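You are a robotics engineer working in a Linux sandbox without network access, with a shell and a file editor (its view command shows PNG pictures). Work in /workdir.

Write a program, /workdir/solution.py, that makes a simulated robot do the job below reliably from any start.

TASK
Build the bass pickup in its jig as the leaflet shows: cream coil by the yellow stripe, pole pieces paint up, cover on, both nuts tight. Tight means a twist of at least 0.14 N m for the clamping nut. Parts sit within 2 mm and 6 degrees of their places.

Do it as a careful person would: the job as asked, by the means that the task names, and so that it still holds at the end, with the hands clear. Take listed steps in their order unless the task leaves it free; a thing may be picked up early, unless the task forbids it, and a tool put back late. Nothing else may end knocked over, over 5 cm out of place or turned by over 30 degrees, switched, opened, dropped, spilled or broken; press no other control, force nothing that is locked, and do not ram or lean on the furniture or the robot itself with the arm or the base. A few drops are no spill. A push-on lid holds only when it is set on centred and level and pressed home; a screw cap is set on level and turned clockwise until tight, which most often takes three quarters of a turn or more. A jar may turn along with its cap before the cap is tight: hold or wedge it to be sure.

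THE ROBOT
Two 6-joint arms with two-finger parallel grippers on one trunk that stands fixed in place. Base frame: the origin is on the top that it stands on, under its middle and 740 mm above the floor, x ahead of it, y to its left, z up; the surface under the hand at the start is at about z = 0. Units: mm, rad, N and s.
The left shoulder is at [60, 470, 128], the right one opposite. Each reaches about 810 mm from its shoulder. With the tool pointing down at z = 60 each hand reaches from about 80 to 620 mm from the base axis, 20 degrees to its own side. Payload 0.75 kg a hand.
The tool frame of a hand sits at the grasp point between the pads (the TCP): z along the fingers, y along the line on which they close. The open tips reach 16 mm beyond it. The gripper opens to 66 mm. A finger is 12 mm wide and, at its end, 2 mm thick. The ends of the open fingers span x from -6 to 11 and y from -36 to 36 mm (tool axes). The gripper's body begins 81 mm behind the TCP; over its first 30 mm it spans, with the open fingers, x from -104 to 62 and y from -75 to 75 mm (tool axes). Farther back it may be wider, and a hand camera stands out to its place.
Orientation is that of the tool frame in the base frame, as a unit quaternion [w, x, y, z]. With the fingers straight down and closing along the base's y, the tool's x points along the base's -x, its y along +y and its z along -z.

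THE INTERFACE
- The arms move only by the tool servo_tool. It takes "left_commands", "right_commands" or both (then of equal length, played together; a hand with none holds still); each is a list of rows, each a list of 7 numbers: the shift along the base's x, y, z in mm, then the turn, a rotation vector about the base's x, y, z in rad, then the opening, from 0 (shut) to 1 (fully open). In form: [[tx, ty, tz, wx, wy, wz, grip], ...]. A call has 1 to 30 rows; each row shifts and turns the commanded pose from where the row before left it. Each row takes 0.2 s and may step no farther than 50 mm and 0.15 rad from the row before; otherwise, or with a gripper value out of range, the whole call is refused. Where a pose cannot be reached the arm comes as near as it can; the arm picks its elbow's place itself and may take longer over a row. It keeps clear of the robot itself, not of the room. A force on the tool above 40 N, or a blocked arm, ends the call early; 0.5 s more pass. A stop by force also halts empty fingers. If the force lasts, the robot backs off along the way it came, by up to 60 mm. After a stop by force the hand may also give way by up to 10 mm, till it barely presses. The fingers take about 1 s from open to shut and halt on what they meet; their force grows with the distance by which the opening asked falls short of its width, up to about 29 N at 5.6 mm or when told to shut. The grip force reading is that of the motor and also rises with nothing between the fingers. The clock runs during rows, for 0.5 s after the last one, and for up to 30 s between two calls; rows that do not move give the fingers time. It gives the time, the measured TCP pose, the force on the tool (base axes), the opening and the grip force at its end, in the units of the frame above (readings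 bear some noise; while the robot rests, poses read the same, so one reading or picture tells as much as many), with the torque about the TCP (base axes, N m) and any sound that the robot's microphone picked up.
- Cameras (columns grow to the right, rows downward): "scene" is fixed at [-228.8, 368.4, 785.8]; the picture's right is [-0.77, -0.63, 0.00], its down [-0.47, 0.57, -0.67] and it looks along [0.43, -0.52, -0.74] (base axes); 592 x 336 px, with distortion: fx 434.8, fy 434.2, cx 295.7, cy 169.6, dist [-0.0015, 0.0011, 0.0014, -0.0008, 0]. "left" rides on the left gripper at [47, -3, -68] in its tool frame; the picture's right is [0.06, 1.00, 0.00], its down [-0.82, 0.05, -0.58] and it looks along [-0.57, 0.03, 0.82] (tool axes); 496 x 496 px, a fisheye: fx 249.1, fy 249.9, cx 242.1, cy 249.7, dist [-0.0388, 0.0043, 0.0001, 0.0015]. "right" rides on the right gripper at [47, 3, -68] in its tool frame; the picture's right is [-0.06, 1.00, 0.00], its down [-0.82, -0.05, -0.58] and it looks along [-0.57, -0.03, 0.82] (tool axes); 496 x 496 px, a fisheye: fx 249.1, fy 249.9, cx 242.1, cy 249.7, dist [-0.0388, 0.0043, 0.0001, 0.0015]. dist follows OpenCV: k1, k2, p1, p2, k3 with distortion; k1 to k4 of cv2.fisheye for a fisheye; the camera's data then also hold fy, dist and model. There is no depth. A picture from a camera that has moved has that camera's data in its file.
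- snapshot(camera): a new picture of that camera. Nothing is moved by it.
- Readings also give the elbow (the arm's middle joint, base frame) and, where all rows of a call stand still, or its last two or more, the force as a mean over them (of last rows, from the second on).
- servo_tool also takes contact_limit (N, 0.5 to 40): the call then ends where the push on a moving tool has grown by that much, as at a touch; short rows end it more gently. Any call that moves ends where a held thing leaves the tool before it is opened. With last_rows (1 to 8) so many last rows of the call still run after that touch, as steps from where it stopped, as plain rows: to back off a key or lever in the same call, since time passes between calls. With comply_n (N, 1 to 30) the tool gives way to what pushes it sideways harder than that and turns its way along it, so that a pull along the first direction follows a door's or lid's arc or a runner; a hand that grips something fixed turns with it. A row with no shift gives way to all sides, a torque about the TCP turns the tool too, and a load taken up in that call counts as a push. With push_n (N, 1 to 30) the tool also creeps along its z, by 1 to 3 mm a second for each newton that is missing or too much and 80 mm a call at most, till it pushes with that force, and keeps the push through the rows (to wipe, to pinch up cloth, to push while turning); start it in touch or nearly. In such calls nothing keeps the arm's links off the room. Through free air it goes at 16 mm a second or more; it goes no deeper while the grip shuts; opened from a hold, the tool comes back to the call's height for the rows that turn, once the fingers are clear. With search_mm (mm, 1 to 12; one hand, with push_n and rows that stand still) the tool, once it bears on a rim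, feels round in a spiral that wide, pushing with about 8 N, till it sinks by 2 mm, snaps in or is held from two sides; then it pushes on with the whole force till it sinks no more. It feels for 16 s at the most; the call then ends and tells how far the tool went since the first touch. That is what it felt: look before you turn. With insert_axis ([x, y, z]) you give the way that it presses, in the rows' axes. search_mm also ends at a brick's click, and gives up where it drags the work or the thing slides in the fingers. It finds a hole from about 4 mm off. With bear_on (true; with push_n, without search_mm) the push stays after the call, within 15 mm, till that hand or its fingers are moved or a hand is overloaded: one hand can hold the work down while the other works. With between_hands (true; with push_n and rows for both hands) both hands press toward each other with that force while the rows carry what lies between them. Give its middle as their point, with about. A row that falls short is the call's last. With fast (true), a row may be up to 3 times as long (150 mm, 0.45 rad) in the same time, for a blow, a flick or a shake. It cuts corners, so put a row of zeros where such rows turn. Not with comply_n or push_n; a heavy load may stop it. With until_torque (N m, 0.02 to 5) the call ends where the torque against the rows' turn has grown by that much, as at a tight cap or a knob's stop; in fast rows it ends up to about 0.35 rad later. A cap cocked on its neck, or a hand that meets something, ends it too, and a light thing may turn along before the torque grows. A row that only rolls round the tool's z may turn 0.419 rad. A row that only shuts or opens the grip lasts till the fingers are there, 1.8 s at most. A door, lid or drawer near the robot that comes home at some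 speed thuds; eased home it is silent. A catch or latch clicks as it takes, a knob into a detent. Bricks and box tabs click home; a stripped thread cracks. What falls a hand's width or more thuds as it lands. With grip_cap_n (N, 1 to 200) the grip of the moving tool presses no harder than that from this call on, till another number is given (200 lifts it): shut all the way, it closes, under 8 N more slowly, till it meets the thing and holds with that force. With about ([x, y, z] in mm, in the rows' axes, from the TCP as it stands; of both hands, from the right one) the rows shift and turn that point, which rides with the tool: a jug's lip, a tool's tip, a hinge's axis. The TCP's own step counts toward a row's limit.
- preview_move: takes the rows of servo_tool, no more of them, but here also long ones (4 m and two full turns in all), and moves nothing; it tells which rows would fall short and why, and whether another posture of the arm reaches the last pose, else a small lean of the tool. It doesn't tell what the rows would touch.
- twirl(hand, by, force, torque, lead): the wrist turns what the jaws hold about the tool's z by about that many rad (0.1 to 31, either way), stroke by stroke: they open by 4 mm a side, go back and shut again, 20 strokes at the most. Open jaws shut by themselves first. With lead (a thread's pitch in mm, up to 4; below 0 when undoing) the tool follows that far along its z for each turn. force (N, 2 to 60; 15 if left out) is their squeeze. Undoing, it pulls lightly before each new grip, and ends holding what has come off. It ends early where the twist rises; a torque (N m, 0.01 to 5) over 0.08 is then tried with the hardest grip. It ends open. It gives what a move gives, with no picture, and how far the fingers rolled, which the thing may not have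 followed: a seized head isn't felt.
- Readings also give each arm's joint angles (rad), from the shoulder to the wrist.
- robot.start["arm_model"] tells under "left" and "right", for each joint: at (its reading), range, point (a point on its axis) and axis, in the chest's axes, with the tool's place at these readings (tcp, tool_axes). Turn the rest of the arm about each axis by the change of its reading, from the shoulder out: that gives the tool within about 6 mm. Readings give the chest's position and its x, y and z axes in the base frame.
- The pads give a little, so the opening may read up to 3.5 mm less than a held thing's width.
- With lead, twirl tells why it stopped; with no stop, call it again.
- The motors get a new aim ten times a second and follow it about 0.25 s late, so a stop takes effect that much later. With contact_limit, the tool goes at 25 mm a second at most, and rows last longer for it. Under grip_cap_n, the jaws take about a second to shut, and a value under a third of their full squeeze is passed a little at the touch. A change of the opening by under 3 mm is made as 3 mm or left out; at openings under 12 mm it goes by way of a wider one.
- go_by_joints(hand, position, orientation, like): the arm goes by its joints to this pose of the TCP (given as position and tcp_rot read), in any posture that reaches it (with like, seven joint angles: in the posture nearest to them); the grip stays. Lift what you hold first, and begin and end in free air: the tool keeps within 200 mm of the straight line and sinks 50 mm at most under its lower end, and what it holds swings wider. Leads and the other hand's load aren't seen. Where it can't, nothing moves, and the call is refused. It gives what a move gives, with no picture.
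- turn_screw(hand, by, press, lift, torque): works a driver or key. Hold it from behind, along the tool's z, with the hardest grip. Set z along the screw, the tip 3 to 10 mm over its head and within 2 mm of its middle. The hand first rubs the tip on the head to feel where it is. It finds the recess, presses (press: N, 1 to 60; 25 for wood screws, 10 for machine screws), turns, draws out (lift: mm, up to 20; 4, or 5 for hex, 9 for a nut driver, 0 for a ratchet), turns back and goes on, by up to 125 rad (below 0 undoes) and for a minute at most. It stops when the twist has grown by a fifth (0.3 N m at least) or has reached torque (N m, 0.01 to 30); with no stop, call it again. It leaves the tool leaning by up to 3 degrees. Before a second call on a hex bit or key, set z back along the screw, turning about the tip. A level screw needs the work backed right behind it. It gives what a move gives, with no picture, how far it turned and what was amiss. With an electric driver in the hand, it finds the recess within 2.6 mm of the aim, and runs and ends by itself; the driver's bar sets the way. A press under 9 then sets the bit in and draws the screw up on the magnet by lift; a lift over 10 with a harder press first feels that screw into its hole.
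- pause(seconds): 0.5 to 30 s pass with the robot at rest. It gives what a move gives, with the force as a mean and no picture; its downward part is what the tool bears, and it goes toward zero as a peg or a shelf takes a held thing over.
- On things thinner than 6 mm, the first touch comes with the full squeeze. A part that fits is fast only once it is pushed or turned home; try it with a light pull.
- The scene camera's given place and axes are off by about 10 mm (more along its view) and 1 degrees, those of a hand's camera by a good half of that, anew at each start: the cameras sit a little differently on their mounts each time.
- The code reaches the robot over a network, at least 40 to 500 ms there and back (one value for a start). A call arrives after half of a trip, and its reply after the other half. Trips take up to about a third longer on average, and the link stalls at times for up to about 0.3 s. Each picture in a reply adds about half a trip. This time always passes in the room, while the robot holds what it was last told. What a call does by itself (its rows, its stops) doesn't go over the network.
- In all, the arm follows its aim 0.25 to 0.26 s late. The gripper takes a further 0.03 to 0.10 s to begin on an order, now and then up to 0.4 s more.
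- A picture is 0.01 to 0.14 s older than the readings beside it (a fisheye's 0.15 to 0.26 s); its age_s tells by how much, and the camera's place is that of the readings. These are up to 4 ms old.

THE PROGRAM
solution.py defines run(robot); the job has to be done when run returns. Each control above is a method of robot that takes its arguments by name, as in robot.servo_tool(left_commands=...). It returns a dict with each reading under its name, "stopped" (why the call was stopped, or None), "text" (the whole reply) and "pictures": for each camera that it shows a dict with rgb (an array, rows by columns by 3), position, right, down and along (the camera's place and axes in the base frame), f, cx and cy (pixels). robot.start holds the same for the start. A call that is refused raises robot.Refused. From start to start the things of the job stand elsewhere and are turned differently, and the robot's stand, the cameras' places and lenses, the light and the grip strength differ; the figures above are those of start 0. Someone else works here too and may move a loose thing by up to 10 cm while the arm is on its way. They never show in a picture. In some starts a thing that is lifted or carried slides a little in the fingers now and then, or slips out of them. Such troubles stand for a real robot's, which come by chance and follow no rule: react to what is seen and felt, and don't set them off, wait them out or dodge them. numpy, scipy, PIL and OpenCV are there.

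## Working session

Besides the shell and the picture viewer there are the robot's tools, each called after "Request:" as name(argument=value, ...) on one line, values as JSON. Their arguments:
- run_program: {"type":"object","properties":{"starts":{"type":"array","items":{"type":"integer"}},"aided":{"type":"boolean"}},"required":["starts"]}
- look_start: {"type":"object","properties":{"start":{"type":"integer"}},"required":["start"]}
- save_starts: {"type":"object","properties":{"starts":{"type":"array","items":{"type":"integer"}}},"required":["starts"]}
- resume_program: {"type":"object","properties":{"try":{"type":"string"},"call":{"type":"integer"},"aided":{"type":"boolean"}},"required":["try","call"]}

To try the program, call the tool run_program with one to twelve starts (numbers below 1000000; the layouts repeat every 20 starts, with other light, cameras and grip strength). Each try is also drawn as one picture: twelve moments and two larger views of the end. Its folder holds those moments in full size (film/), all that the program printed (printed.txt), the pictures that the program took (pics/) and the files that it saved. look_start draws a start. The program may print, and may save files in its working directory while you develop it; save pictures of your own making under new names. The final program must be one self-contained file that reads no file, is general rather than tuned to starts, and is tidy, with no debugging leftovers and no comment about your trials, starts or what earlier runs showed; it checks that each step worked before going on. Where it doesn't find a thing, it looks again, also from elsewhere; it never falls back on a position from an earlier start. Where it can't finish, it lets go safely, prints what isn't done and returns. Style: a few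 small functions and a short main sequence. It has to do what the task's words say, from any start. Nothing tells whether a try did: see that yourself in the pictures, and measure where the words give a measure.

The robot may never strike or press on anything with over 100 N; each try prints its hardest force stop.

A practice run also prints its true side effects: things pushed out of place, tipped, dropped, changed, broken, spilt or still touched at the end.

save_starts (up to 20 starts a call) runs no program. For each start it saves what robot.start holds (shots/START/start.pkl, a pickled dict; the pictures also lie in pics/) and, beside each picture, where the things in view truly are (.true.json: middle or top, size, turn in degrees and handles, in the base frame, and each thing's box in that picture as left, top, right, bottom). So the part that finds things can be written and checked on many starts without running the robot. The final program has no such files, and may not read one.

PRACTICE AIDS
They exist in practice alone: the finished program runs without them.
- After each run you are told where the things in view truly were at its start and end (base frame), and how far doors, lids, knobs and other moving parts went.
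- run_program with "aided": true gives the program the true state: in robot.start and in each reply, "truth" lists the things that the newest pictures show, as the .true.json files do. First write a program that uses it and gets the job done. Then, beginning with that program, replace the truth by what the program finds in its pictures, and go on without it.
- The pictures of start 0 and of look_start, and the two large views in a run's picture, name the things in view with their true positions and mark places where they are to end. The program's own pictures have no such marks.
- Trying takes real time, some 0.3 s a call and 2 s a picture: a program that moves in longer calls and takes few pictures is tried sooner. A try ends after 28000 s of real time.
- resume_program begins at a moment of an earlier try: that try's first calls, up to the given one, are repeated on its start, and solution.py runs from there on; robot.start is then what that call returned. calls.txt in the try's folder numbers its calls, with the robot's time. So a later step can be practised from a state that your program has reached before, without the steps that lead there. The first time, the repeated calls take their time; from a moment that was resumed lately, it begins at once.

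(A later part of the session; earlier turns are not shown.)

View /workdir/tmp/s125.png

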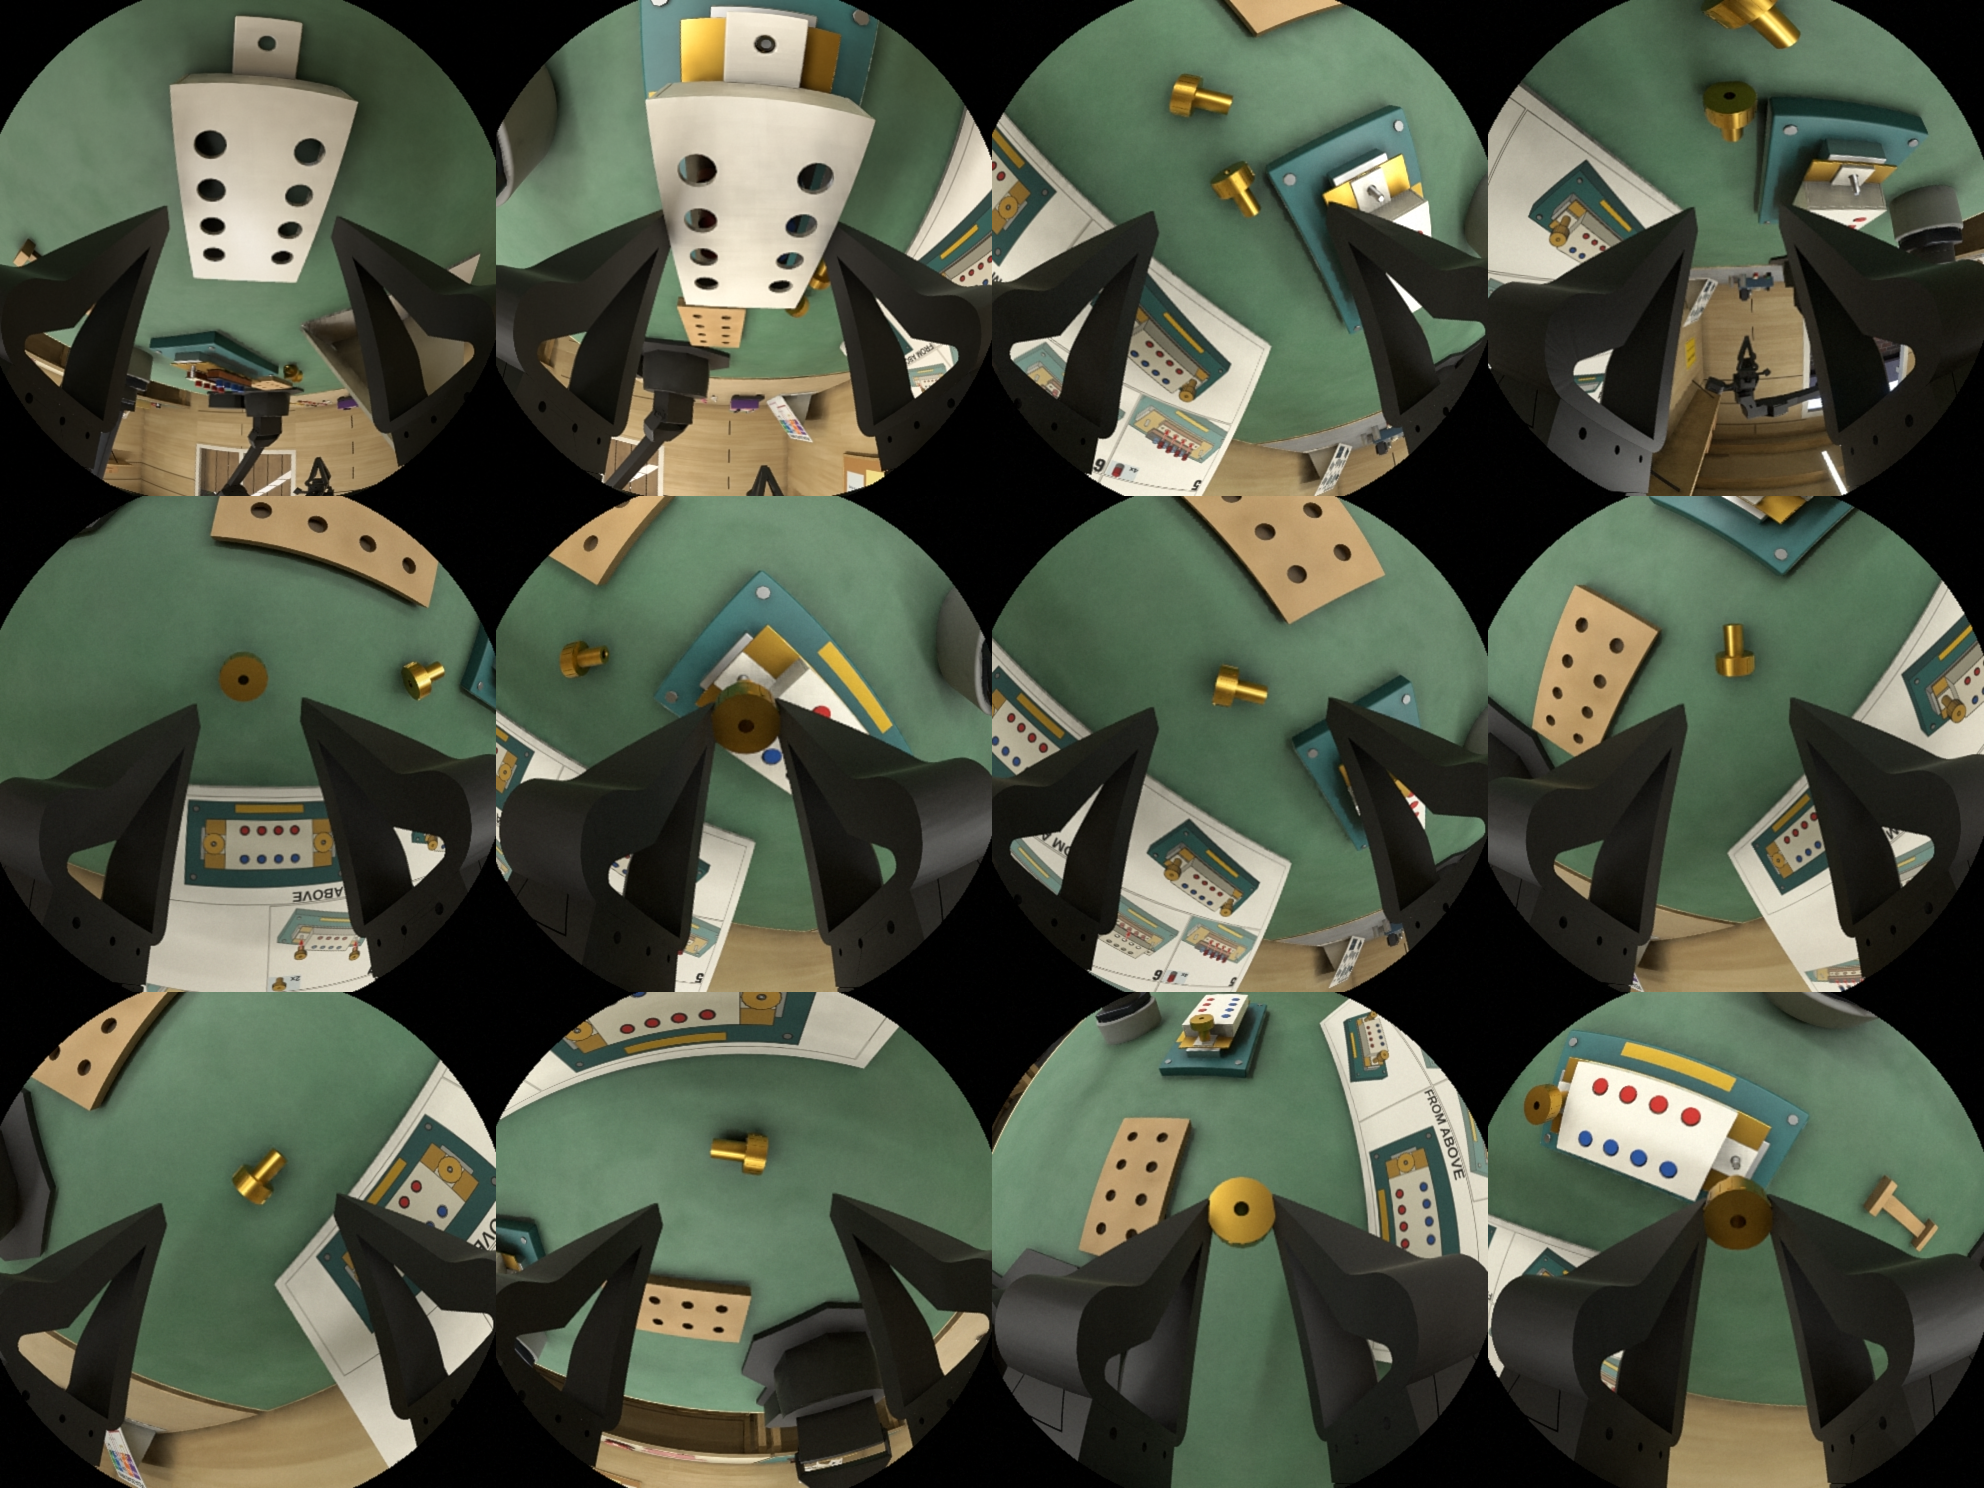

